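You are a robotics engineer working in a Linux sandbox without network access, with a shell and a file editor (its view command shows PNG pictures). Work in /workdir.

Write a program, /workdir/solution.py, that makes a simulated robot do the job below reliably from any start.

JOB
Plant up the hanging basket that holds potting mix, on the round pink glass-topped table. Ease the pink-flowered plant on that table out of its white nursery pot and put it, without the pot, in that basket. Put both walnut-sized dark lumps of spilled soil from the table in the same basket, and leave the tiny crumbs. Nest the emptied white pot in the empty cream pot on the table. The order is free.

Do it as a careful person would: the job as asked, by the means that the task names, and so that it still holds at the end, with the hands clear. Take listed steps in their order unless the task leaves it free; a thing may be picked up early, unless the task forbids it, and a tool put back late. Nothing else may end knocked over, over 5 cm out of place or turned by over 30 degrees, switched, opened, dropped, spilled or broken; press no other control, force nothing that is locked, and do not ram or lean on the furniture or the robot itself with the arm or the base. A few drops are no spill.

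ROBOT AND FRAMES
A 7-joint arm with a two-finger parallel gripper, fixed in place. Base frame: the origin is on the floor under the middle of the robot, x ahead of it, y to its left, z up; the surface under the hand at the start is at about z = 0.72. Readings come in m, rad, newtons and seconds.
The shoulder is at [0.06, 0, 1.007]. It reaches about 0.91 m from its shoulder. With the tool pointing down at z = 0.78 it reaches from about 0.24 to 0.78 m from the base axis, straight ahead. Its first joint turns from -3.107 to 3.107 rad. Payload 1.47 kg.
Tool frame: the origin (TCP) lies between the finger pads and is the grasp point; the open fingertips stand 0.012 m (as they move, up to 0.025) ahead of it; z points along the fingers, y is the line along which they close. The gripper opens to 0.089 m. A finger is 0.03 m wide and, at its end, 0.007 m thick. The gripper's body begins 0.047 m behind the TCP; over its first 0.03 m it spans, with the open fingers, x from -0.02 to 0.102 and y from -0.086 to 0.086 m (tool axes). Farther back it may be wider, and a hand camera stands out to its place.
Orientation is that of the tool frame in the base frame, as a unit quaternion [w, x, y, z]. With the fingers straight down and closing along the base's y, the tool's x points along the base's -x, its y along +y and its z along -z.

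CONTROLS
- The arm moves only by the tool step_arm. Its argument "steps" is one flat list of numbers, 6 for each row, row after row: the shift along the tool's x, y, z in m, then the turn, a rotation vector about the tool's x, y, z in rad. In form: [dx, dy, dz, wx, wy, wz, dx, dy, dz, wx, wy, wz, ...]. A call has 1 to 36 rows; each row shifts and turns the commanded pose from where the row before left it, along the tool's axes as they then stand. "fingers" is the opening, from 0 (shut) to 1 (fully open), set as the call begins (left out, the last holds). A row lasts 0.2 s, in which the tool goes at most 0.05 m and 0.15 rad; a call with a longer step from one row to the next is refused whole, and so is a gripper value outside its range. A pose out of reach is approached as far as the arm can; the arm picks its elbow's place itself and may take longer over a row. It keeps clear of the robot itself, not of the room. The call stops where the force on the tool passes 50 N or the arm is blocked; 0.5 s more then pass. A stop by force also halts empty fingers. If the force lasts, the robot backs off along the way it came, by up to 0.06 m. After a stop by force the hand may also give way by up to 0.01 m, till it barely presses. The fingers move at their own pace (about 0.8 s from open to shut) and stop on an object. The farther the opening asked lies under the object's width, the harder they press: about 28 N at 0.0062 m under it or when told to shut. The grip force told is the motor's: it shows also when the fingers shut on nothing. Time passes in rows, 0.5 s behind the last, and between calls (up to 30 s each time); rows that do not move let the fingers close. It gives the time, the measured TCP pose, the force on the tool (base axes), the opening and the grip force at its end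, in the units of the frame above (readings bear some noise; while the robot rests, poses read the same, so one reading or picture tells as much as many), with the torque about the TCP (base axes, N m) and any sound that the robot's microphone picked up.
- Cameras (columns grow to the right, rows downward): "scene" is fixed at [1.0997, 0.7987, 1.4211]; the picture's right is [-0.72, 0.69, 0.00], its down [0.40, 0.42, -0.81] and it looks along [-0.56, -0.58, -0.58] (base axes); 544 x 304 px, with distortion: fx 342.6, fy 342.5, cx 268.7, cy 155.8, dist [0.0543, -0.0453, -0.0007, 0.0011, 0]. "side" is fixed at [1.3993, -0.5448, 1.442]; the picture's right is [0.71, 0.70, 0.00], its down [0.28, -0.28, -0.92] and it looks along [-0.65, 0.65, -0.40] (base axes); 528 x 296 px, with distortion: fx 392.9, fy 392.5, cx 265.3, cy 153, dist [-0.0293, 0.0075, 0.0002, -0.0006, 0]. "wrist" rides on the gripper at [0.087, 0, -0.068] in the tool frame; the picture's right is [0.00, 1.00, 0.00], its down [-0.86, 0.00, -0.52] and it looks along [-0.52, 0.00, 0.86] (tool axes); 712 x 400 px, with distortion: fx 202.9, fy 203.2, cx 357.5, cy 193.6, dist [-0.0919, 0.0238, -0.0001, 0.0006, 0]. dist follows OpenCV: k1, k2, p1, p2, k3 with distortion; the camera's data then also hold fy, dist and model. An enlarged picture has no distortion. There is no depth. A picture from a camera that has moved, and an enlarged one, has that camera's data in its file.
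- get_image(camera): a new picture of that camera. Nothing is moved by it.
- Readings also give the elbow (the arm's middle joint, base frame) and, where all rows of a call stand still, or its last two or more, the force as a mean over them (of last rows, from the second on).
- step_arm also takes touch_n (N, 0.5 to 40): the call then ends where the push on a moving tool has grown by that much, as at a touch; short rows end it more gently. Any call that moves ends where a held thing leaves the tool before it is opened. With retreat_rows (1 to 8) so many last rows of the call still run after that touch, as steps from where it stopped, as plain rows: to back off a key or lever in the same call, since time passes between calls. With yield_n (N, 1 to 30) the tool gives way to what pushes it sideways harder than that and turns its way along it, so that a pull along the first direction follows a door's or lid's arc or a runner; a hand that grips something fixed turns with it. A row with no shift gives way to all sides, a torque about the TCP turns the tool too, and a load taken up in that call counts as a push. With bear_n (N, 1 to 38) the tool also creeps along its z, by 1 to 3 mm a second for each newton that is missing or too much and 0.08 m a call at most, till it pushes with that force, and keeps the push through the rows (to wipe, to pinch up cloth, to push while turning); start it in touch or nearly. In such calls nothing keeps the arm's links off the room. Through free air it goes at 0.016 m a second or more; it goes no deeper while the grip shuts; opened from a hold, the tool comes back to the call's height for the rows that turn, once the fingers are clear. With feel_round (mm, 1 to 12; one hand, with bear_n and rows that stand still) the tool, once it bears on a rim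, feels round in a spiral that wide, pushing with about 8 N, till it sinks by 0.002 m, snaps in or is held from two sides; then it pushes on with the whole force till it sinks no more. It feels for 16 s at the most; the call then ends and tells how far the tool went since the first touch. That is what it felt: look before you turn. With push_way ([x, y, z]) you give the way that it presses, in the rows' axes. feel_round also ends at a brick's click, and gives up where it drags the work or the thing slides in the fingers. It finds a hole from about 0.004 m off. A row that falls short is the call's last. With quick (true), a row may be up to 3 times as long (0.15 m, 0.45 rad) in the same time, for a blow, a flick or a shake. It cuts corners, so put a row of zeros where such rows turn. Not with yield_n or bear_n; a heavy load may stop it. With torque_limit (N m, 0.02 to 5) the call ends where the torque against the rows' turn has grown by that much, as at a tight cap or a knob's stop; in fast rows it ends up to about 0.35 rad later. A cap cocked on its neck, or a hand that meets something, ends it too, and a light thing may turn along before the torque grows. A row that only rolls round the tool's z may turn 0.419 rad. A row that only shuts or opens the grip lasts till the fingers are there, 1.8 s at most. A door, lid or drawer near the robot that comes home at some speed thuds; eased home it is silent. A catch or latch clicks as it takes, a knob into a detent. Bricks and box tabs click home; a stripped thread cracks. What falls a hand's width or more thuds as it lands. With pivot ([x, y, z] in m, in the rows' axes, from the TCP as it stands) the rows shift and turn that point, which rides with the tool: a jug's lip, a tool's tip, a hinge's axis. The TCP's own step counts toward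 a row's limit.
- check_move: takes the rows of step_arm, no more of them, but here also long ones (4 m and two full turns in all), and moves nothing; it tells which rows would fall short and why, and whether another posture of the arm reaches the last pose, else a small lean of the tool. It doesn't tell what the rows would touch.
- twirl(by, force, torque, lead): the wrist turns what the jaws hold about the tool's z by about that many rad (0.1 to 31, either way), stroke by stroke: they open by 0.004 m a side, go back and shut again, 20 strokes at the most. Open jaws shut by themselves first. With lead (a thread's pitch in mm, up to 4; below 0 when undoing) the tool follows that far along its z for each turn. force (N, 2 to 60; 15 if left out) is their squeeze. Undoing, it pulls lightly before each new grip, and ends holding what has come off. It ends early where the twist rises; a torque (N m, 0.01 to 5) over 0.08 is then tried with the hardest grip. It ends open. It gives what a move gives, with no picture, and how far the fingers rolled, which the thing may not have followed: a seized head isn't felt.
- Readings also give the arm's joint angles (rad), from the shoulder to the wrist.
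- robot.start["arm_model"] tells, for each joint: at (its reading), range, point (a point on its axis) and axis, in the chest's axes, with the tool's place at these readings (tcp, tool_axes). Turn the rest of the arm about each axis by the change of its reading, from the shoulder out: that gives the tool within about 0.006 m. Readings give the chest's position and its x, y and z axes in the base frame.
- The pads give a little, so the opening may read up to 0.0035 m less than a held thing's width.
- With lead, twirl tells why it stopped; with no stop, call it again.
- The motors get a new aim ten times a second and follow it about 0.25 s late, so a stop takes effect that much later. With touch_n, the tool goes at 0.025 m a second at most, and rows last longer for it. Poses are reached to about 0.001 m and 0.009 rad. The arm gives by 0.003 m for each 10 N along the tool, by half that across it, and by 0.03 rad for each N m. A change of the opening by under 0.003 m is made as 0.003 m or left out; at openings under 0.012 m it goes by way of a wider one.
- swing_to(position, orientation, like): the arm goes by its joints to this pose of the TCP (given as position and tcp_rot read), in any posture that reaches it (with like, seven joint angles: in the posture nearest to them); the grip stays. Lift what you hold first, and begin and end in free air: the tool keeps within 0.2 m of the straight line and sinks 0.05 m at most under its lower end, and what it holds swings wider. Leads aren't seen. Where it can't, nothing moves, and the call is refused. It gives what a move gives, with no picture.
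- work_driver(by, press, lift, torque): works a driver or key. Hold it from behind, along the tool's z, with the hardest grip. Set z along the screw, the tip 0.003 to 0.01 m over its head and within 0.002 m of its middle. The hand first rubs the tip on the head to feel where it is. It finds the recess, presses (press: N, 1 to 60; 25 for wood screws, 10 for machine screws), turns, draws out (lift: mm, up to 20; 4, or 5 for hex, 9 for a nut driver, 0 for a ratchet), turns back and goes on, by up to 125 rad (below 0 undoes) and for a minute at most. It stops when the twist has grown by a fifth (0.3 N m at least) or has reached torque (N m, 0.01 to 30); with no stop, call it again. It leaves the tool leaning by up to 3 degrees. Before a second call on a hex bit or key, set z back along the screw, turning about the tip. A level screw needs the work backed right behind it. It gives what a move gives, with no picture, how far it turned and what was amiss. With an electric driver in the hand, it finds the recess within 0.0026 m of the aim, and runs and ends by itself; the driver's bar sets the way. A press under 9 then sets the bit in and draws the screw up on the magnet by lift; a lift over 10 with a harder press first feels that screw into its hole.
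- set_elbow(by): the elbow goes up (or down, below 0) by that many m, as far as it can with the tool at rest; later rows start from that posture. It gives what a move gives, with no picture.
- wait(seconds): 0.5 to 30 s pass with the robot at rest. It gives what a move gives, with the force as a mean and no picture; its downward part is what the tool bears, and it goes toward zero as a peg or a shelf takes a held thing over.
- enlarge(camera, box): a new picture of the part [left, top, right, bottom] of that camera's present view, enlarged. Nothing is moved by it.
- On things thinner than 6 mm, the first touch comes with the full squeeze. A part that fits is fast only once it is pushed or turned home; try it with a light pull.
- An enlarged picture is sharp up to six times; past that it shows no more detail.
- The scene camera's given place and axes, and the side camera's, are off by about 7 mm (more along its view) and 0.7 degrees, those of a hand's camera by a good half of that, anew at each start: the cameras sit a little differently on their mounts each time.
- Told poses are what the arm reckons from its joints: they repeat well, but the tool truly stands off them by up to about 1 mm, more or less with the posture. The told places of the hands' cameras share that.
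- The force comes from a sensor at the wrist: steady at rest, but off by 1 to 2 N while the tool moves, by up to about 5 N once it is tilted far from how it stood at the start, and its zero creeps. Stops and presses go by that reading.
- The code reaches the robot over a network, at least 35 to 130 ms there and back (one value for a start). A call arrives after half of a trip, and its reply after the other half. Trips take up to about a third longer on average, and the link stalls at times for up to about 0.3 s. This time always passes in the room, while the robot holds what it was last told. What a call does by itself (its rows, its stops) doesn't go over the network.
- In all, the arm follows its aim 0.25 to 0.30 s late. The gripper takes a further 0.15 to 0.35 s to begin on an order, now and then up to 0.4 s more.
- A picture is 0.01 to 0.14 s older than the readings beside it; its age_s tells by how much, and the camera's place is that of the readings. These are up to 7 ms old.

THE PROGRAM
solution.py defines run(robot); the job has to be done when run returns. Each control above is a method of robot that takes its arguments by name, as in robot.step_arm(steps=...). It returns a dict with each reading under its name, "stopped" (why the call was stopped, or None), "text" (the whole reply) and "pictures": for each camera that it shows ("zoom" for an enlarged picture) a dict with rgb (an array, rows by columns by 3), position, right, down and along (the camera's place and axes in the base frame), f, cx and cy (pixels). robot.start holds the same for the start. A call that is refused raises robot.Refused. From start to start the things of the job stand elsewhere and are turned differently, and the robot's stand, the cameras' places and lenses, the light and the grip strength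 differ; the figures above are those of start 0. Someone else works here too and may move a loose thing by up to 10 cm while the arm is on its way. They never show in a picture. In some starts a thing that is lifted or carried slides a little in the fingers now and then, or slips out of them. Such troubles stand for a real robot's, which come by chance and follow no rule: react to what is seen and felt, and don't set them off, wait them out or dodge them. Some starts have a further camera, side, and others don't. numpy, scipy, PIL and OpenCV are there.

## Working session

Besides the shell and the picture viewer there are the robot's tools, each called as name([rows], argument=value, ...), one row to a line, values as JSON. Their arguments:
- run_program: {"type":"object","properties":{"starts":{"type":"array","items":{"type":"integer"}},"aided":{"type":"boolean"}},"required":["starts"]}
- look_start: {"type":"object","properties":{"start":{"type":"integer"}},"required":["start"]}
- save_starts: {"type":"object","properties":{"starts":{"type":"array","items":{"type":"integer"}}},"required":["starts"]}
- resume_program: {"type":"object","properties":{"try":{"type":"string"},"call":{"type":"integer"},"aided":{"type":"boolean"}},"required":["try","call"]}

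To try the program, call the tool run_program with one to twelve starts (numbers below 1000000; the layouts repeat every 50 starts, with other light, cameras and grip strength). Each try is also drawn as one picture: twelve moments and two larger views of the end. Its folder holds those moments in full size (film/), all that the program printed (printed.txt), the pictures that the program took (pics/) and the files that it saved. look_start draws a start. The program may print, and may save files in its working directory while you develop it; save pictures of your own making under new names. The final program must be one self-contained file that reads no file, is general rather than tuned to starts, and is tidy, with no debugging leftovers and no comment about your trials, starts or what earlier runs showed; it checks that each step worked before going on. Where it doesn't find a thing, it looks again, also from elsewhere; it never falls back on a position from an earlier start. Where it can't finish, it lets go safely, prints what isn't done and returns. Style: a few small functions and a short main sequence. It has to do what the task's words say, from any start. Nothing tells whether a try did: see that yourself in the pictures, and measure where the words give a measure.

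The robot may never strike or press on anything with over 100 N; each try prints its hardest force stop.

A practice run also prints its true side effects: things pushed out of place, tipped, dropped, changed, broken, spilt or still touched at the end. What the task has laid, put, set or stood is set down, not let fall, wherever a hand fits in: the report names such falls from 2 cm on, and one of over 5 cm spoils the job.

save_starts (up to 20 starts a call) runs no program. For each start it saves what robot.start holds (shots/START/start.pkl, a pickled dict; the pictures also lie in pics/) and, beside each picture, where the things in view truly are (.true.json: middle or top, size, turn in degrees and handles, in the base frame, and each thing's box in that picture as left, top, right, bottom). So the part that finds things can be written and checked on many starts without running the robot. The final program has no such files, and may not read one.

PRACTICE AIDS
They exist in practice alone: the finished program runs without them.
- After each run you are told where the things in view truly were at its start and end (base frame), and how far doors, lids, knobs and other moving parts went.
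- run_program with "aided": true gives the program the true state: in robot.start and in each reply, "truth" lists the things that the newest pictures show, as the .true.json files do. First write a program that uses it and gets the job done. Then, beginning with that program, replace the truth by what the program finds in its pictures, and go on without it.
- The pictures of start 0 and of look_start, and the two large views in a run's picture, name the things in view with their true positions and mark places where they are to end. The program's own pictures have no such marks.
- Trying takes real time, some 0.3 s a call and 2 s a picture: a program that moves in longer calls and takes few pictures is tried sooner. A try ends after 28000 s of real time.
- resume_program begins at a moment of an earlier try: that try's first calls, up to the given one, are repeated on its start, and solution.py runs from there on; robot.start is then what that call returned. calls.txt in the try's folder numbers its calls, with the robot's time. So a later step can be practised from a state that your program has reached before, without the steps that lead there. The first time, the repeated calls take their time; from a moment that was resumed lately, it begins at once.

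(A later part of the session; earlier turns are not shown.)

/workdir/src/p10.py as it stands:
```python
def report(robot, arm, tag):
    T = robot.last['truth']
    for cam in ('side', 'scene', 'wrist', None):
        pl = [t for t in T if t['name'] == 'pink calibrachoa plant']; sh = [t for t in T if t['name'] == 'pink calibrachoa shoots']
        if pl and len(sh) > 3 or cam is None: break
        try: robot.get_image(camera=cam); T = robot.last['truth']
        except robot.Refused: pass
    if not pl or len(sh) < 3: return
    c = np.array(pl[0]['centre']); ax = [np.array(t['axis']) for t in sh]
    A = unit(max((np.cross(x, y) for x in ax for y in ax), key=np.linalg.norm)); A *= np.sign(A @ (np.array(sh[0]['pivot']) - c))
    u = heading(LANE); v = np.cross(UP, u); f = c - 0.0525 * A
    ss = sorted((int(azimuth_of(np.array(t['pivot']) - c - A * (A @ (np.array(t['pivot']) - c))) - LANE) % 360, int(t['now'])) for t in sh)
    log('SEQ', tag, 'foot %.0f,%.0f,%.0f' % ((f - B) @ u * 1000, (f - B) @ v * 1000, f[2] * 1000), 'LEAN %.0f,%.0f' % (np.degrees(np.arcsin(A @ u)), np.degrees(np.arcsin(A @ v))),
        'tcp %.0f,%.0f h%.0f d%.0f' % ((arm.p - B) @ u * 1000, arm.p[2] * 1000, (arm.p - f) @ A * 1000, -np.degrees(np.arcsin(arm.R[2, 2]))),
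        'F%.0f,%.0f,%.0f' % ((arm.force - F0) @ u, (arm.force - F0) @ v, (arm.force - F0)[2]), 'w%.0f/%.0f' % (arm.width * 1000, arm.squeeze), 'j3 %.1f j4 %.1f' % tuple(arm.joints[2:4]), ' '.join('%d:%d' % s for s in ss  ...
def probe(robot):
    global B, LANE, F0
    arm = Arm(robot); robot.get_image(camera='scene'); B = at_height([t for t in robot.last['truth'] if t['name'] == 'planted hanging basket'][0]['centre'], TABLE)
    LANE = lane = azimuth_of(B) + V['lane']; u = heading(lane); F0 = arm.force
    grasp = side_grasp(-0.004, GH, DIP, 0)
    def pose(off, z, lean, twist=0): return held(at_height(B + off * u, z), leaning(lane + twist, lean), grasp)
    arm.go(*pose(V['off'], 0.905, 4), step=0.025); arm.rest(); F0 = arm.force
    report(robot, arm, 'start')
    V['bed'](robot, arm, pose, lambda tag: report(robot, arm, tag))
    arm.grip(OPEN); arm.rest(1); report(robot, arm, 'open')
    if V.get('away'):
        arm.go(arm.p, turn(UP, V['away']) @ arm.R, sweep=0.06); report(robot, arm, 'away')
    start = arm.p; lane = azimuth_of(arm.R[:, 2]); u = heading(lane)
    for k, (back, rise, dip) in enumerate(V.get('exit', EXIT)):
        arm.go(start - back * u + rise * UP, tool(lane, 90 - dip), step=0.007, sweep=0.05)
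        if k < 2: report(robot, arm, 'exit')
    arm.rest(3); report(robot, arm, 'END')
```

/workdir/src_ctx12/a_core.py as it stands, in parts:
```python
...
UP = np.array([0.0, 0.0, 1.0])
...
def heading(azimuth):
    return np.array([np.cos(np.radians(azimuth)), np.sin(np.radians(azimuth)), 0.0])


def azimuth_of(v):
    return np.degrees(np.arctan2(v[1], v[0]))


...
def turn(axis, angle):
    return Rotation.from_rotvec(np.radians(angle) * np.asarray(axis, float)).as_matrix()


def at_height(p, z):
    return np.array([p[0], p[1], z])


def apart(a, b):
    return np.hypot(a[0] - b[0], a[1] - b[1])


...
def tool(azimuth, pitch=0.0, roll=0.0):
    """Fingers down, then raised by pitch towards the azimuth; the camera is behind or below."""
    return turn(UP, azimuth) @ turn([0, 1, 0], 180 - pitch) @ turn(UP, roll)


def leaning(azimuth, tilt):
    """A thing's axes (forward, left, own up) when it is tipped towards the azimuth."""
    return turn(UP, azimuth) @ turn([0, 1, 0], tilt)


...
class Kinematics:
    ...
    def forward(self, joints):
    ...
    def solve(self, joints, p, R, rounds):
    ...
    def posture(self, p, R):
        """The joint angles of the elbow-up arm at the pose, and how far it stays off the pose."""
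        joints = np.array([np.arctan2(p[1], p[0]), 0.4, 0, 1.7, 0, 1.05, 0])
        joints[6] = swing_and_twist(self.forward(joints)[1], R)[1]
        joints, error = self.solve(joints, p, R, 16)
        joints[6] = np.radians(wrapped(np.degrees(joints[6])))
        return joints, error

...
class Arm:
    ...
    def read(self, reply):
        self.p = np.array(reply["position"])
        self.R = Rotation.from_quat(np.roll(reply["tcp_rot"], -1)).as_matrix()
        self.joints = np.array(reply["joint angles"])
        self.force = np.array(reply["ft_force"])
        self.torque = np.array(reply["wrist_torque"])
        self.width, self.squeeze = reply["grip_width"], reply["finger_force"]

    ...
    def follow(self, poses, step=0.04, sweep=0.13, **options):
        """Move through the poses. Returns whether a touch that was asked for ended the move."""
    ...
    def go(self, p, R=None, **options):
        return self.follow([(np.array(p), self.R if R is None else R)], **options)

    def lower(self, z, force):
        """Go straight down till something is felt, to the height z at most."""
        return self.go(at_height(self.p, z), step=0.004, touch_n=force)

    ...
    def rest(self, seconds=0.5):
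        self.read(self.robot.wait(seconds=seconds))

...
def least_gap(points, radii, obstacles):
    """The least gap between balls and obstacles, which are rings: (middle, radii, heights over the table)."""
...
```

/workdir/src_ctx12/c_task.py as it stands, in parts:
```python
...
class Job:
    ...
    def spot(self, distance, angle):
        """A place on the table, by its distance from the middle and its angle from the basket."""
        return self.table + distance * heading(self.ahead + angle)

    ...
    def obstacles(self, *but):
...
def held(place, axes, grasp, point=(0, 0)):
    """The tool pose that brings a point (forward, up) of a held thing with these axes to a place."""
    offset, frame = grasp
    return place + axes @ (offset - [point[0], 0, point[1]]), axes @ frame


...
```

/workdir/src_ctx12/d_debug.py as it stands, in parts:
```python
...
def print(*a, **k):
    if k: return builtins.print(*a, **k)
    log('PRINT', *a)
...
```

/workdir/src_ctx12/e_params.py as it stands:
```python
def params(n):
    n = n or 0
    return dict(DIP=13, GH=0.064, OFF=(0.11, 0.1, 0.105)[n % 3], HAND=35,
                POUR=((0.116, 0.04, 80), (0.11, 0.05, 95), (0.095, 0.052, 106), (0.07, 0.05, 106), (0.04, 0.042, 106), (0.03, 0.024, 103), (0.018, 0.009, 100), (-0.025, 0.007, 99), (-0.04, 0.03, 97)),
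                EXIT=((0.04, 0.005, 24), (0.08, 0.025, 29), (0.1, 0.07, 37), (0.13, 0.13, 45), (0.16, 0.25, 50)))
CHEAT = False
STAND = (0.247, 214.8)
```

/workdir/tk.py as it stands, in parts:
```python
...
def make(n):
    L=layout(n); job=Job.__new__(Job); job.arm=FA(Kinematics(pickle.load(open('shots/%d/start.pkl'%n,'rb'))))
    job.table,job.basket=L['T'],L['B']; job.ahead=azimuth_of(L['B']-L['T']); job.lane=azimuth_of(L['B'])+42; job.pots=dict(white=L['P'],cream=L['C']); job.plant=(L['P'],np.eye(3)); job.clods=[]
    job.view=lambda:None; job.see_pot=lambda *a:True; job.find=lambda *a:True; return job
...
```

resume_program(try="104_start44", call=166, aided=true)

```text
start 44: the program ran to its end; ended at 348 s after 22 calls; force stops 0; side effects: none; picture: runs/108_start44/film.png
truly, at the start (base frame, m): planted hanging basket middle [0.679, 0.379, 0.798], turned -35.0 degrees; soil clod middle [0.513, 0.042, 0.736], turned -7.0 degrees; soil clod middle [0.567, 0.1, 0.732], turned 144.0 degrees; pink calibrachoa nursery pot middle [0.413, 0.158, 0.781], turned -165.0 degrees; spare nursery pot middle [0.707, 0.057, 0.781], turned -45.0 degrees; pink calibrachoa shoots middle [0.412, 0.221, 0.901], turned to 0.2 degrees (shut 0.0, open -50.0); pink calibrachoa shoots middle [0.343, 0.167, 0.874], turned to 0.2 degrees (shut 0.0, open -50.0); pink calibrachoa shoots middle [0.473, 0.154, 0.904], turned to 0.1 degrees (shut 0.0, open -50.0); plant label middle [0.417, 0.374, 0.89], turned 51.0 degrees; pink calibrachoa shoots middle [0.419, 0.096, 0.896], turned to 0.1 degrees (shut 0.0, open -50.0); plant food jar lid middle [0.395, 0.393, 0.88], turned -39.0 degrees; plant food jar middle [0.395, 0.393, 0.803], turned -39.0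 degrees
truly, at the end (base frame, m): pink calibrachoa plant middle [0.752, 0.469, 0.851], turned -73.0 degrees; planted hanging basket middle [0.68, 0.38, 0.798], turned -35.0 degrees; soil clod middle [0.607, 0.379, 0.815], turned 93.0 degrees; soil clod middle [0.602, 0.404, 0.792], turned 52.0 degrees; pink calibrachoa nursery pot middle [0.708, 0.055, 0.818], turned 167.0 degrees; spare nursery pot middle [0.708, 0.056, 0.781], turned -43.0 degrees; pink calibrachoa shoots middle [0.804, 0.416, 0.963], turned to -0.7 degrees (shut 0.0, open -50.0); pink calibrachoa shoots middle [0.758, 0.51, 0.964], turned to -0.2 degrees (shut 0.0, open -50.0); pink calibrachoa shoots middle [0.869, 0.443, 0.926], turned to 0.8 degrees (shut 0.0, open -50.0); pink calibrachoa shoots middle [0.844, 0.531, 0.937], turned to 1.0 degrees (shut 0.0, open -50.0); plant label middle [0.417, 0.374, 0.89], turned 51.0 degrees; plant food jar lid middle [0.395, 0.393, 0.88], turned -39.0 degrees; basket hanger cord middle [0.498, 0.392, 0.723]; plant food jar middle [0.395, 0.393, 0.803], turned -39.0 degrees
truly, parts that move: pink calibrachoa shoots turns from 0 (shut) to -50 (open) degrees: 0.2 at the start, 0.2 to 0.2 on the way, 0.2 at the end; pink calibrachoa shoots turns from 0 (shut) to -50 (open) degrees: 0.2 at the start, 0.2 to 0.2 on the way, 0.2 at the end; pink calibrachoa shoots turns from 0 (shut) to -50 (open) degrees: 0.1 at the start, 0.1 to 0.1 on the way, 0.1 at the end; pink calibrachoa shoots turns from 0 (shut) to -50 (open) degrees: 0.1 at the start, 0.1 to 0.1 on the way, 0.1 at the end; pink calibrachoa shoots turns from 0 (shut) to -50 (open) degrees: -20.3 at the start, -20.3 to -20.3 on the way, -20.3 at the end; pink calibrachoa shoots turns from 0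 (shut) to -50 (open) degrees: -5.5 at the start, -5.5 to -5.5 on the way, -5.5 at the end; pink calibrachoa shoots turns from 0 (shut) to -50 (open) degrees: 1.1 at the start, 1.1 to 1.1 on the way, 1.1 at the end; pink calibrachoa shoots turns from 0 (shut) to -50 (open) degrees: 0.4 at the start, 0.4 to 0.4 on the way, 0.4 at the end
```

```bash
cd /workdir && for d in $(ls -dv runs/10[7-9]*); do echo == $d; grep "^SEQ\|EXC" $d/log.txt | cut -c5-; done
```

```text
== runs/107_start39
start foot 109,-1,901 LEAN 14,0 tcp 120,970 h70 d17 F0,0,0 w84/16 j3 0.3 j4 1.2 92:-14 188:0 274:0 359:0
touch foot 107,0,824 LEAN 16,-0 tcp 121,893 h70 d17 F0,0,1 w84/16 j3 0.4 j4 1.2 91:-12
w0 foot 102,2,819 LEAN 16,-1 tcp 116,888 h70 d17 F1,-1,2 w84/16 j3 0.4 j4 1.2 89:-12
w1 foot 99,0,814 LEAN 16,-0 tcp 113,883 h70 d17 F-0,-1,2 w84/16 j3 0.4 j4 1.2 95:-12
w2 foot 95,1,810 LEAN 16,-1 tcp 108,879 h70 d17 F0,-0,4 w84/16 j3 0.5 j4 1.2 96:-12
w3 foot 90,1,804 LEAN 16,-1 tcp 104,873 h70 d17 F1,-0,5 w84/16 j3 0.5 j4 1.2 94:-12
w4 foot 89,1,799 LEAN 15,-0 tcp 101,868 h70 d17 F0,-0,6 w84/16 j3 0.6 j4 1.3 95:-13
w5 foot 86,2,795 LEAN 13,-2 tcp 96,864 h69 d17 F-1,-1,7 w84/16 j3 0.7 j4 1.2 86:-14
open foot 87,4,798 LEAN 13,-5 tcp 96,864 h66 d17 F-1,-1,4 w89/0 j3 0.7 j4 1.2 83:-9
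away foot 87,3,798 LEAN 15,-1 tcp 96,861 h63 d17 F-0,-1,4 w89/0 j3 0.5 j4 1.2 
exit foot 87,2,798 LEAN 16,-5 tcp 58,866 h58 d24 F1,-0,4 w89/0 j3 0.5 j4 1.3 
exit foot 86,2,798 LEAN 17,-5 tcp 19,886 h67 d29 F0,-0,3 w89/0 j3 0.4 j4 1.5 
END foot 86,2,798 LEAN 17,-6 tcp -59,1110 h260 d50 F-0,-0,3 w89/0 j3 0.1 j4 1.2 
== runs/108_start44
start foot 115,1,899 LEAN 10,-1 tcp 120,970 h70 d17 F0,0,0 w86/19 j3 0.4 j4 1.2 7:0 103:-19 191:-3 275:1
touch foot 114,2,825 LEAN 11,-1 tcp 121,896 h71 d17 F-0,-0,2 w86/19 j3 0.4 j4 1.1 94:-18
w0 foot 110,3,821 LEAN 11,-1 tcp 116,891 h71 d17 F0,-0,2 w86/19 j3 0.4 j4 1.1 102:-18
w1 foot 103,2,816 LEAN 12,-2 tcp 111,885 h70 d17 F0,-0,2 w86/19 j3 0.5 j4 1.2 99:-17
w2 foot 99,1,812 LEAN 13,-2 tcp 109,882 h70 d17 F0,-0,2 w86/20 j3 0.5 j4 1.2 96:-17
w3 foot 96,3,807 LEAN 13,-2 tcp 105,876 h70 d17 F1,-0,4 w86/19 j3 0.6 j4 1.2 98:-17
w4 foot 93,2,802 LEAN 12,-1 tcp 101,872 h71 d17 F1,-0,6 w86/19 j3 0.6 j4 1.2 98:-17
w5 foot 89,2,797 LEAN 12,-3 tcp 96,867 h70 d17 F1,-1,7 w86/19 j3 0.7 j4 1.2 89:-17
open foot 95,3,802 LEAN 9,-2 tcp 96,867 h64 d17 F-0,-1,3 w89/0 j3 0.7 j4 1.2 92:-14
away foot 96,2,801 LEAN 11,-1 tcp 97,864 h62 d17 F-0,-0,3 w89/0 j3 0.5 j4 1.1 
exit foot 96,1,803 LEAN 11,-13 tcp 58,869 h58 d24 F0,-0,4 w89/0 j3 0.5 j4 1.3 
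exit foot 97,2,808 LEAN 17,-29 tcp 19,890 h56 d29 F0,-0,4 w89/0 j3 0.4 j4 1.4 
END foot 97,2,808 LEAN 17,-29 tcp -58,1114 h229 d50 F0,-0,3 w89/0 j3 0.1 j4 1.1 
```

```bash
cd /workdir && python3 - <<'E'
s=open('src/p10.py').read()
s=s.replace("def pose(off, z, lean, twist=0): return held(at_height(B + off * u, z), leaning(lane + twist, lean), grasp)","def pose(off, z, lean, twist=0, left=0): return held(at_height(B + off * u, z), turn(u, -left) @ leaning(lane + twist, lean), grasp)")
s=s.replace("abs(s[1]) > 7","abs(s[1]) > 2")
s=s.replace("tool(lane, 90 - dip), step","tool(lane, 90 - dip, V.get('roll', 0) * (k < 1)), step")
s=s.replace("if k < 2: report","if k < 3: report")
open('src/p10.py','w').write(s)
E
cat > src/v.py <<'E'
def bed(robot, arm, pose, rep):
    off = V['off']
    arm.go(*pose(off, 0.85, 4, 0, 7), step=0.012, sweep=0.06); arm.rest(); load = arm.force[2]
    arm.lower(pose(off, 0.795, 4)[0][2], 2.5); arm.rest(); rep('touch')
    z = arm.p[2] - pose(off, 0, 4)[0][2]
    for k in range(9):
        if z > 0.788 and arm.force[2] - load < 12: z -= 0.005
        off -= 0.003
        arm.follow([pose(off, z, 4, twist, 7) for twist in (6, -6, 0 if k < 8 else -8)], sweep=0.07)
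        if k % 3 == 2: rep('w%d' % k)
V = dict(lane=34, off=0.123, bed=bed, away=22, roll=-7, exit=((0.03, 0.002, 20), (0.06, 0.012, 25), (0.09, 0.035, 30), (0.115, 0.075, 37), (0.14, 0.13, 45), (0.16, 0.25, 50)))
E
./b.sh a_core.py b_view.py c_task.py e_params.py d_debug.py p10.py v.py; python3 - <<'E'
from vt import *
R=turn(heading(0),-7)@leaning(0,4)@tool(0,77); print(R, '\n', tool(0,73,-7))
E
```

```text
[[-0.292  0.     0.956]
 [-0.117  0.993 -0.036]
 [-0.949 -0.122 -0.29 ]] 
 [[-0.29  -0.036  0.956]
 [-0.122  0.993  0.   ]
 [-0.949 -0.117 -0.292]]
```

resume_program(try="104_start44", call=166, aided=true)

```text
start 44: the program ran to its end; ended at 355 s after 26 calls; force stops 0; side effects: none; picture: runs/109_start44/film.png
truly, at the start (base frame, m): planted hanging basket middle [0.679, 0.379, 0.798], turned -35.0 degrees; soil clod middle [0.513, 0.042, 0.736], turned -7.0 degrees; soil clod middle [0.567, 0.1, 0.732], turned 144.0 degrees; pink calibrachoa nursery pot middle [0.413, 0.158, 0.781], turned -165.0 degrees; spare nursery pot middle [0.707, 0.057, 0.781], turned -45.0 degrees; pink calibrachoa shoots middle [0.412, 0.221, 0.901], turned to 0.2 degrees (shut 0.0, open -50.0); pink calibrachoa shoots middle [0.343, 0.167, 0.874], turned to 0.2 degrees (shut 0.0, open -50.0); pink calibrachoa shoots middle [0.473, 0.154, 0.904], turned to 0.1 degrees (shut 0.0, open -50.0); plant label middle [0.417, 0.374, 0.89], turned 51.0 degrees; pink calibrachoa shoots middle [0.419, 0.096, 0.896], turned to 0.1 degrees (shut 0.0, open -50.0); plant food jar lid middle [0.395, 0.393, 0.88], turned -39.0 degrees; plant food jar middle [0.395, 0.393, 0.803], turned -39.0 degrees
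truly, at the end (base frame, m): pink calibrachoa plant middle [0.715, 0.468, 0.844], turned -68.0 degrees; planted hanging basket middle [0.68, 0.381, 0.798], turned -35.0 degrees; soil clod middle [0.607, 0.378, 0.815], turned 101.0 degrees; soil clod middle [0.602, 0.403, 0.792], turned 51.0 degrees; pink calibrachoa nursery pot middle [0.708, 0.055, 0.818], turned 167.0 degrees; spare nursery pot middle [0.708, 0.056, 0.781], turned -43.0 degrees; pink calibrachoa shoots middle [0.687, 0.416, 0.965], turned to 0.5 degrees (shut 0.0, open -50.0); pink calibrachoa shoots middle [0.759, 0.449, 0.977], turned to 0.4 degrees (shut 0.0, open -50.0); pink calibrachoa shoots middle [0.652, 0.507, 0.944], turned to -8.6 degrees (shut 0.0, open -50.0); pink calibrachoa shoots middle [0.729, 0.535, 0.966], turned to 0.6 degrees (shut 0.0, open -50.0); plant label middle [0.417, 0.374, 0.89], turned 51.0 degrees; plant food jar lid middle [0.395, 0.393, 0.88], turned -39.0 degrees; basket hanger cord middle [0.498, 0.392, 0.723]; plant food jar middle [0.395, 0.393, 0.803], turned -39.0 degrees
truly, parts that move: pink calibrachoa shoots turns from 0 (shut) to -50 (open) degrees: 0.2 at the start, 0.2 to 0.2 on the way, 0.2 at the end; pink calibrachoa shoots turns from 0 (shut) to -50 (open) degrees: 0.2 at the start, 0.2 to 0.2 on the way, 0.2 at the end; pink calibrachoa shoots turns from 0 (shut) to -50 (open) degrees: 0.1 at the start, 0.1 to 0.1 on the way, 0.1 at the end; pink calibrachoa shoots turns from 0 (shut) to -50 (open) degrees: 0.1 at the start, 0.1 to 0.1 on the way, 0.1 at the end; pink calibrachoa shoots turns from 0 (shut) to -50 (open) degrees: -20.3 at the start, -20.3 to -20.3 on the way, -20.3 at the end; pink calibrachoa shoots turns from 0 (shut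) to -50 (open) degrees: -5.5 at the start, -5.5 to -5.5 on the way, -5.5 at the end; pink calibrachoa shoots turns from 0 (shut) to -50 (open) degrees: 1.1 at the start, 1.1 to 1.1 on the way, 1.1 at the end; pink calibrachoa shoots turns from 0 (shut) to -50 (open) degrees: 0.4 at the start, 0.4 to 0.4 on the way, 0.4 at the end
```

```bash
cd /workdir && for d in $(ls -dv runs/109*); do echo == $d; grep "^SEQ\|EXC" $d/log.txt | cut -c5-; done
```

```text
== runs/109_start44
start foot 118,1,898 LEAN 10,-1 tcp 123,969 h71 d17 F0,0,0 w86/19 j3 0.4 j4 1.1 7:0 96:-19 191:-4 276:1
touch foot 119,1,827 LEAN 10,6 tcp 124,896 h70 d17 F-0,-0,1 w86/19 j3 0.4 j4 1.1 96:-18 188:-3
w2 foot 107,0,812 LEAN 11,6 tcp 114,882 h70 d17 F0,1,5 w86/19 j3 0.7 j4 1.1 95:-18 184:-3
w5 foot 101,1,798 LEAN 10,6 tcp 105,868 h71 d17 F0,-1,11 w86/19 j3 1.1 j4 1.2 101:-19 189:-4
w8 foot 91,2,786 LEAN 9,5 tcp 96,852 h66 d16 F-1,-0,13 w85/18 j3 1.9 j4 1.2 91:-25
open foot 93,4,792 LEAN 6,5 tcp 96,856 h64 d16 F0,-1,4 w89/0 j3 1.8 j4 1.3 93:-19 184:-4
away foot 93,3,792 LEAN 3,5 tcp 96,846 h54 d16 F-0,1,6 w89/0 j3 0.9 j4 1.2 95:-8
exit foot 94,2,792 LEAN 1,6 tcp 66,847 h54 d20 F2,0,4 w89/0 j3 0.8 j4 1.3 97:-8
exit foot 94,2,792 LEAN 1,6 tcp 36,858 h64 d25 F0,-0,4 w89/0 j3 0.7 j4 1.4 97:-8
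exit foot 94,2,792 LEAN 1,6 tcp 8,881 h85 d30 F-0,0,4 w89/0 j3 0.7 j4 1.5 97:-8
END foot 93,3,792 LEAN 1,6 tcp -61,1096 h296 d50 F0,-0,3 w89/0 j3 0.3 j4 1.3 94:-8
```

```bash
cd /workdir; cat > src/v.py <<'E'
def bed(robot, arm, pose, rep):
    off = V['off']
    arm.go(*pose(off, 0.85, 4, 0, 7), step=0.012, sweep=0.06); arm.rest(); load = arm.force[2]
    arm.lower(pose(off, 0.795, 4)[0][2], 2.5); arm.rest(); rep('touch')
    z = arm.p[2] - pose(off, 0, 4)[0][2]
    for k in range(9):
        if z > 0.788 and arm.force[2] - load < 12: z -= 0.005
        off -= 0.003
        p, R = pose(off, z, 4, 0, 7)
        arm.follow([(p, R @ turn(UP, roll)) for roll in (4, -4, 4, -4, 0)], sweep=0.07)
        if k % 3 == 2: rep('w%d' % k)
V = dict(lane=32, off=0.123, bed=bed, away=18, roll=-7, exit=((0.03, 0.002, 20), (0.06, 0.012, 25), (0.09, 0.035, 30), (0.115, 0.075, 37), (0.14, 0.13, 45), (0.16, 0.25, 50)))
E
./b.sh a_core.py b_view.py c_task.py e_params.py d_debug.py p10.py v.py
```

```text
(no output)
```

resume_program(try="104_start41", call=174, aided=true)

```text
start 41: the program ran to its end; ended at 340 s after 19 calls; force stops 0; side effects: pink main is still touched; pink main shoots2 is still touched; picture: runs/110_start41/film.png
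truly, at the start (base frame, m): pink calibrachoa plant middle [0.449, 0.193, 0.776], turned -45.0 degrees; planted hanging basket middle [0.714, 0.415, 0.798], turned -35.0 degrees; soil clod middle [0.595, 0.075, 0.736], turned 112.0 degrees; soil clod middle [0.59, 0.174, 0.732], turned 177.0 degrees; pink calibrachoa nursery pot middle [0.448, 0.193, 0.781], turned -165.0 degrees; spare nursery pot middle [0.742, 0.092, 0.781], turned -45.0 degrees; pink calibrachoa shoots middle [0.447, 0.256, 0.901], turned to 0.2 degrees (shut 0.0, open -50.0); pink calibrachoa shoots middle [0.509, 0.189, 0.904], turned to 0.1 degrees (shut 0.0, open -50.0); pink calibrachoa shoots middle [0.454, 0.132, 0.896], turned to 0.1 degrees (shut 0.0, open -50.0); pink calibrachoa shoots middle [0.378, 0.202, 0.874], turned to 0.2 degrees (shut 0.0, open -50.0); plant label middle [0.452, 0.409, 0.89], turned 51.0 degrees; plant food jar lid middle [0.43, 0.428, 0.88], turned -39.0 degrees; plant food jar middle [0.43, 0.428, 0.803], turned -39.0 degrees; soil crumb middle [0.374, 0.34, 0.724], turned -45.0 degrees; basket hanger cord middle [0.533, 0.427, 0.723]
truly, at the end (base frame, m): pink calibrachoa plant middle [0.755, 0.51, 0.858], turned -67.0 degrees; planted hanging basket middle [0.714, 0.415, 0.798], turned -35.0 degrees; soil clod middle [0.638, 0.446, 0.802], turned 157.0 degrees; soil clod middle [0.621, 0.419, 0.807], turned 154.0 degrees; pink calibrachoa nursery pot middle [0.744, 0.089, 0.818], turned 157.0 degrees; spare nursery pot middle [0.744, 0.09, 0.781], turned -49.0 degrees; pink calibrachoa shoots middle [0.682, 0.543, 0.951], turned to -5.9 degrees (shut 0.0, open -50.0); pink calibrachoa shoots middle [0.721, 0.459, 0.979], turned to -6.5 degrees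 (shut 0.0, open -50.0); pink calibrachoa shoots middle [0.789, 0.485, 0.992], turned to 0.5 degrees (shut 0.0, open -50.0); pink calibrachoa shoots middle [0.758, 0.571, 0.984], turned to 0.6 degrees (shut 0.0, open -50.0); basket hanger cord middle [0.533, 0.427, 0.723]; plant label middle [0.452, 0.409, 0.89], turned 51.0 degrees; plant food jar lid middle [0.43, 0.428, 0.88], turned -39.0 degrees; plant food jar middle [0.43, 0.428, 0.803], turned -39.0 degrees; soil crumb middle [0.417, 0.255, 0.725], turned -45.0 degrees
truly, parts that move: pink calibrachoa shoots turns from 0 (shut) to -50 (open) degrees: 0.2 at the start, 0.2 to 0.2 on the way, 0.2 at the end; pink calibrachoa shoots turns from 0 (shut) to -50 (open) degrees: 0.1 at the start, 0.1 to 0.1 on the way, 0.1 at the end; pink calibrachoa shoots turns from 0 (shut) to -50 (open) degrees: 0.1 at the start, 0.1 to 0.1 on the way, 0.1 at the end; pink calibrachoa shoots turns from 0 (shut) to -50 (open) degrees: 0.2 at the start, 0.2 to 0.2 on the way, 0.2 at the end; pink calibrachoa shoots turns from 0 (shut) to -50 (open) degrees: 0.2 at the start, 0.2 to 0.2 on the way, 0.2 at the end; pink calibrachoa shoots turns from 0 (shut) to -50 (open) degrees: 0.1 at the start, 0.1 to 0.1 on the way, 0.1 at the end; pink calibrachoa shoots turns from 0 (shut) to -50 (open) degrees: 0.2 at the start, 0.2 to 0.2 on the way, 0.2 at the end; pink calibrachoa shoots turns from 0 (shut) to -50 (open) degrees: 0.2 at the start, 0.2 to 0.2 on the way, 0.2 at the end
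EXC Setback('stopped in row 6: the arm was blocked (hand on something outside); the commanded
```

resume_program(try="104_start38", call=194, aided=true)

```text
start 38: the program ran to its end; ended at 379 s after 19 calls; force stops 0; side effects: pink main is still touched; picture: runs/111_start38/film.png
truly, at the start (base frame, m): pink calibrachoa plant middle [0.413, 0.229, 0.776], turned -45.0 degrees; planted hanging basket middle [0.679, 0.45, 0.798], turned -35.0 degrees; soil clod middle [0.481, 0.11, 0.736], turned -20.0 degrees; soil clod middle [0.619, 0.042, 0.732], turned 71.0 degrees; pink calibrachoa nursery pot middle [0.413, 0.229, 0.781], turned -165.0 degrees; spare nursery pot middle [0.707, 0.128, 0.781], turned -45.0 degrees; pink calibrachoa shoots middle [0.419, 0.167, 0.896], turned to 0.1 degrees (shut 0.0, open -50.0); pink calibrachoa shoots middle [0.473, 0.225, 0.904], turned to 0.1 degrees (shut 0.0, open -50.0); pink calibrachoa shoots middle [0.343, 0.237, 0.874], turned to 0.2 degrees (shut 0.0, open -50.0); pink calibrachoa shoots middle [0.411, 0.292, 0.901], turned to 0.2 degrees (shut 0.0, open -50.0); plant label middle [0.417, 0.444, 0.89], turned 51.0 degrees; plant food jar lid middle [0.395, 0.464, 0.88], turned -39.0 degrees
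truly, at the end (base frame, m): pink calibrachoa plant middle [0.712, 0.539, 0.846], turned -56.0 degrees; planted hanging basket middle [0.678, 0.45, 0.798], turned -34.0 degrees; soil clod middle [0.607, 0.459, 0.804], turned -30.0 degrees; soil clod middle [0.599, 0.478, 0.792], turned 149.0 degrees; pink calibrachoa nursery pot middle [0.707, 0.129, 0.818], turned 165.0 degrees; spare nursery pot middle [0.707, 0.129, 0.781], turned -45.0 degrees; pink calibrachoa shoots middle [0.652, 0.583, 0.945], turned to -6.1 degrees (shut 0.0, open -50.0); pink calibrachoa shoots middle [0.707, 0.505, 0.976], turned to -0.3 degrees (shut 0.0, open -50.0); pink calibrachoa shoots middle [0.726, 0.627, 0.955], turned to 0.7 degrees (shut 0.0, open -50.0); pink calibrachoa shoots middle [0.773, 0.55, 0.973], turned to 0.5 degrees (shut 0.0, open -50.0); plant label middle [0.417, 0.444, 0.89], turned 51.0 degrees; plant food jar lid middle [0.395, 0.464, 0.88], turned -39.0 degrees; plant food jar middle [0.395, 0.464, 0.803], turned -39.0 degrees
truly, parts that move: pink calibrachoa shoots turns from 0 (shut) to -50 (open) degrees: 0.1 at the start, 0.1 to 0.1 on the way, 0.1 at the end; pink calibrachoa shoots turns from 0 (shut) to -50 (open) degrees: 0.1 at the start, 0.1 to 0.1 on the way, 0.1 at the end; pink calibrachoa shoots turns from 0 (shut) to -50 (open) degrees: 0.2 at the start, 0.2 to 0.2 on the way, 0.2 at the end; pink calibrachoa shoots turns from 0 (shut) to -50 (open) degrees: 0.2 at the start, 0.2 to 0.2 on the way, 0.2 at the end; pink calibrachoa shoots turns from 0 (shut) to -50 (open) degrees: -8 at the start, -8 to -8 on the way, -8 at the end; pink calibrachoa shoots turns from 0 (shut) to -50 (open) degrees: 0.1 at the start, 0.1 to 0.1 on the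 way, 0.1 at the end; pink calibrachoa shoots turns from 0 (shut) to -50 (open) degrees: 0.2 at the start, 0.2 to 0.2 on the way, 0.2 at the end; pink calibrachoa shoots turns from 0 (shut) to -50 (open) degrees: 0.2 at the start, 0.2 to 0.2 on the way, 0.2 at the end
EXC Setback('stopped in row 6: the arm was blocked (forearm on something outside); the command
```

```bash
cd /workdir && for d in $(ls -dv runs/11[01]*); do echo == $d; grep "^SEQ\|EXC\|leant\|Setback" $d/log.txt | cut -c5-150; done
```

```text
== runs/110_start41
start foot 124,-2,897 LEAN 5,1 tcp 123,970 h73 d17 F0,0,0 w84/19 j3 0.2 j4 0.7 92:-15 182:-11 268:0 359:0
touch foot 123,-1,831 LEAN 6,7 tcp 124,904 h73 d17 F0,-0,0 w84/19 j3 0.3 j4 0.7 92:-14 181:-10
w2 foot 113,-1,816 LEAN 6,7 tcp 114,889 h73 d17 F-1,-1,5 w84/19 j3 0.4 j4 0.8 92:-21 179:-10
w5 foot 105,-1,803 LEAN 6,7 tcp 106,876 h73 d17 F-0,-0,8 w84/18 j3 0.4 j4 0.8 92:-25 178:-10
w8 foot 106,1,798 LEAN -2,6 tcp 96,862 h64 d17 F-2,-2,11 w82/15 j3 0.4 j4 0.9 92:-16 184:-14
open foot 105,0,806 LEAN -3,7 tcp 96,864 h59 d17 F0,-1,3 w89/0 j3 0.4 j4 0.9 89:-12 183:-11
751 506 857) F-0,-2,0 w88.9/0 j 0.4 0.3 1.1 in row 6: the arm was blocked (hand  the forearm leant on something, up to 23 N= stops so far=1
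 "solution.py", line 1234, in run
raise Setback(stop)
_path>.Setback: stopped in row 6: the arm was blocked (hand on something outside); the commanded pose is now the measured one
== runs/111_start38
start foot 109,1,898 LEAN 15,-0 tcp 124,968 h71 d17 F0,0,0 w85/16 j3 0.2 j4 0.8 3:0 90:-16 183:0 278:0
touch foot 107,-1,824 LEAN 15,7 tcp 123,893 h72 d17 F0,0,2 w85/16 j3 0.3 j4 0.8 93:-15
w2 foot 96,-1,810 LEAN 17,6 tcp 114,878 h71 d17 F0,-0,2 w85/16 j3 0.4 j4 0.9 89:-19
w5 foot 88,0,796 LEAN 16,7 tcp 105,865 h71 d17 F1,0,9 w85/16 j3 0.4 j4 0.9 95:-26
w8 foot 83,4,790 LEAN 14,3 tcp 95,851 h62 d17 F-0,-2,10 w82/15 j3 0.4 j4 1.0 89:-25
open foot 84,2,794 LEAN 10,2 tcp 94,854 h60 d17 F1,-0,4 w89/0 j3 0.4 j4 1.0 92:-10
710 543 850) F-1,1,-4 w88.8/0 j 0.4 0.3 1.0 in row 6: the arm was blocked (forea pl(712 539 846 t12 y-56) the forearm leant on something, up to 20
olution.py", line 1234, in run
raise Setback(stop)
_path>.Setback: stopped in row 6: the arm was blocked (forearm on something outside); the commanded pose is now the measured one
```

```bash
cd /workdir && cat > ta.py <<'E'
from tk import *
def gap(n,lane,off,z,dip,roll,away,j3=None):
    job=make(n); K=job.arm.kinematics; job.plant=(job.spot(.25,183),leaning(0,69)); lane+=azimuth_of(job.basket)
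    p=at_height(job.basket+off*heading(lane),z); R=tool(lane+away,90-dip,roll); q,e=K.posture(p,R)
    if j3 is not None:
        for _ in range(30): q[2]+=np.clip(j3-q[2],-.1,.1); q,e=K.solve(q,p,R,4)
    _,_,pts,ax=K.forward(q); o=job.obstacles()[:3]
    fore=pts[4]-np.outer(np.linspace(0,.2,21),ax[4]); low=ax[5]*-np.sign(ax[5][2])
    return 'j3 %.1f j4 %.2f j5 %.1f j6 %.2f wrist z%.0f r%.0f fore %.0f side %.0f hand %.0f'%(q[2],q[3],q[4],q[5],pts[4][2]*1e3,apart(pts[4],job.basket)*1e3,1e3*least_gap(fore,0,o),1e3*least_gap(fore[:8]+.04*low,0,o),1e3*least_gap(p-np.outer(np.linspace(.1,.3,21),R[:,2]),0,o))
for t,a in [('110 open',(41,32,.096,.864,17,-7,0,.4)),('110 BLOCK',(41,32,.096,.859,17,-7,14,.3)),('111 open',(38,32,.094,.854,17,-7,0,.4)),('111 BLOCK',(38,32,.094,.851,17,-7,14,.3)),
  ('109 away',(44,34,.096,.846,16,-7,14,.9)),('107 away',(39,34,.096,.861,17,0,14,.5)),('107 exit',(39,34,.058,.866,24,0,14,.5)),('104_38 LEAN',(38,42,.112,.854,20,0,0,.7)),('104_41 LEAN',(41,42,.115,.876,23,0,0,1.0)),
  ('new open',(41,32,.1,.864,21,-7,0,.3)),('new away',(41,32,.1,.864,24,-7,16,.3)),('new away',(41,26,.1,.864,24,-7,16,.3))]: print(t,gap(*a))
E
python3 ta.py; grep -h "leant" runs/10[5-9]*/log.txt | head -3
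```

```text
110 open j3 0.4 j4 0.87 j5 1.5 j6 0.37 wrist z972 r145 fore 98 side 62 hand 64
110 BLOCK j3 0.3 j4 0.60 j5 1.2 j6 0.72 wrist z949 r146 fore 75 side 36 hand 58
111 open j3 0.4 j4 0.95 j5 1.6 j6 0.37 wrist z969 r143 fore 95 side 62 hand 54
111 BLOCK j3 0.3 j4 0.76 j5 1.3 j6 0.70 wrist z949 r145 fore 75 side 37 hand 50
109 away j3 0.9 j4 1.13 j5 0.9 j6 0.45 wrist z946 r142 fore 73 side 35 hand 41
107 away j3 0.5 j4 1.19 j5 1.4 j6 0.62 wrist z973 r137 fore 100 side 65 hand 60
107 exit j3 0.5 j4 1.37 j5 1.3 j6 0.57 wrist z1000 r163 fore 123 side 90 hand 80
104_38 LEAN j3 0.7 j4 0.85 j5 0.9 j6 0.40 wrist z955 r136 fore 83 side 43 hand 73
104_41 LEAN j3 1.0 j4 0.77 j5 0.1 j6 0.38 wrist z956 r140 fore 83 side 46 hand 109
new open j3 0.3 j4 0.83 j5 1.4 j6 0.37 wrist z975 r142 fore 100 side 62 hand 83
new away j3 0.3 j4 0.28 j5 0.9 j6 0.81 wrist z959 r144 fore 85 side 46 hand 93
new away j3 0.3 j4 0.54 j5 1.0 j6 0.63 wrist z965 r138 fore 92 side 53 hand 93
```

```bash
cd /workdir && cat >> ta.py <<'E'
import re
for n in (3,0,37,1,6,34):
    for j3 in (.4,.1):
        print(n,j3,*['%d:%s'%(h,'/'.join(re.findall(r'(?:j4|j6|fore) (\S+)',gap(n,24,.1,.862,19,-7,h-24,j3)))) for h in (18,24,30,36,42,48)])
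E
sed -i 's/print(t,gap(\*a))/pass/' ta.py; python3 ta.py
```

```text
3 0.4 18:1.40/-0.52/1 24:1.25/0.28/137 30:1.26/0.36/128 36:1.25/0.45/120 42:1.22/0.55/112 48:1.14/0.66/105
3 0.1 18:1.34/-0.59/5 24:1.29/0.41/129 30:1.29/0.50/123 36:1.27/0.59/117 42:1.22/0.70/112 48:1.14/0.80/107
0 0.4 18:1.27/-0.46/1 24:1.15/0.26/131 30:1.16/0.35/122 36:1.15/0.45/114 42:1.10/0.56/107 48:1.01/0.68/100
0 0.1 18:1.19/-0.53/7 24:1.18/0.39/124 30:1.18/0.49/118 36:1.16/0.59/112 42:1.10/0.70/107 48:1.00/0.81/101
37 0.4 18:1.17/-0.42/0 24:1.02/0.20/128 30:1.05/0.30/118 36:1.04/0.41/109 42:0.99/0.52/102 48:0.89/0.65/95
37 0.1 18:1.07/-0.47/7 24:1.06/0.33/121 30:1.07/0.43/114 36:1.05/0.54/108 42:0.99/0.65/103 48:0.88/0.77/97
1 0.4 18:0.88/-0.31/7 24:0.91/0.20/116 30:0.93/0.31/107 36:0.90/0.43/99 42:0.82/0.56/92 48:0.64/0.72/84
1 0.1 18:0.68/-0.36/26 24:0.94/0.32/111 30:0.94/0.44/105 36:0.90/0.56/100 42:0.81/0.68/94 48:0.62/0.81/86
6 0.4 18:0.85/-0.24/1 24:0.86/0.20/110 30:0.87/0.32/102 36:0.83/0.44/95 42:0.73/0.58/87 48:0.36/0.79/73
6 0.1 18:0.85/-0.24/1 24:0.88/0.32/107 30:0.88/0.44/101 36:0.83/0.56/96 42:0.71/0.68/90 48:0.35/0.84/75
34 0.4 18:0.71/0.08/109 24:0.78/0.20/101 30:0.78/0.32/95 36:0.72/0.46/88 42:0.55/0.62/79 48:0.09/0.85/62
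34 0.1 18:0.74/0.19/105 24:0.79/0.31/100 30:0.78/0.43/95 36:0.71/0.56/90 42:0.52/0.70/81 48:0.06/0.88/63
```

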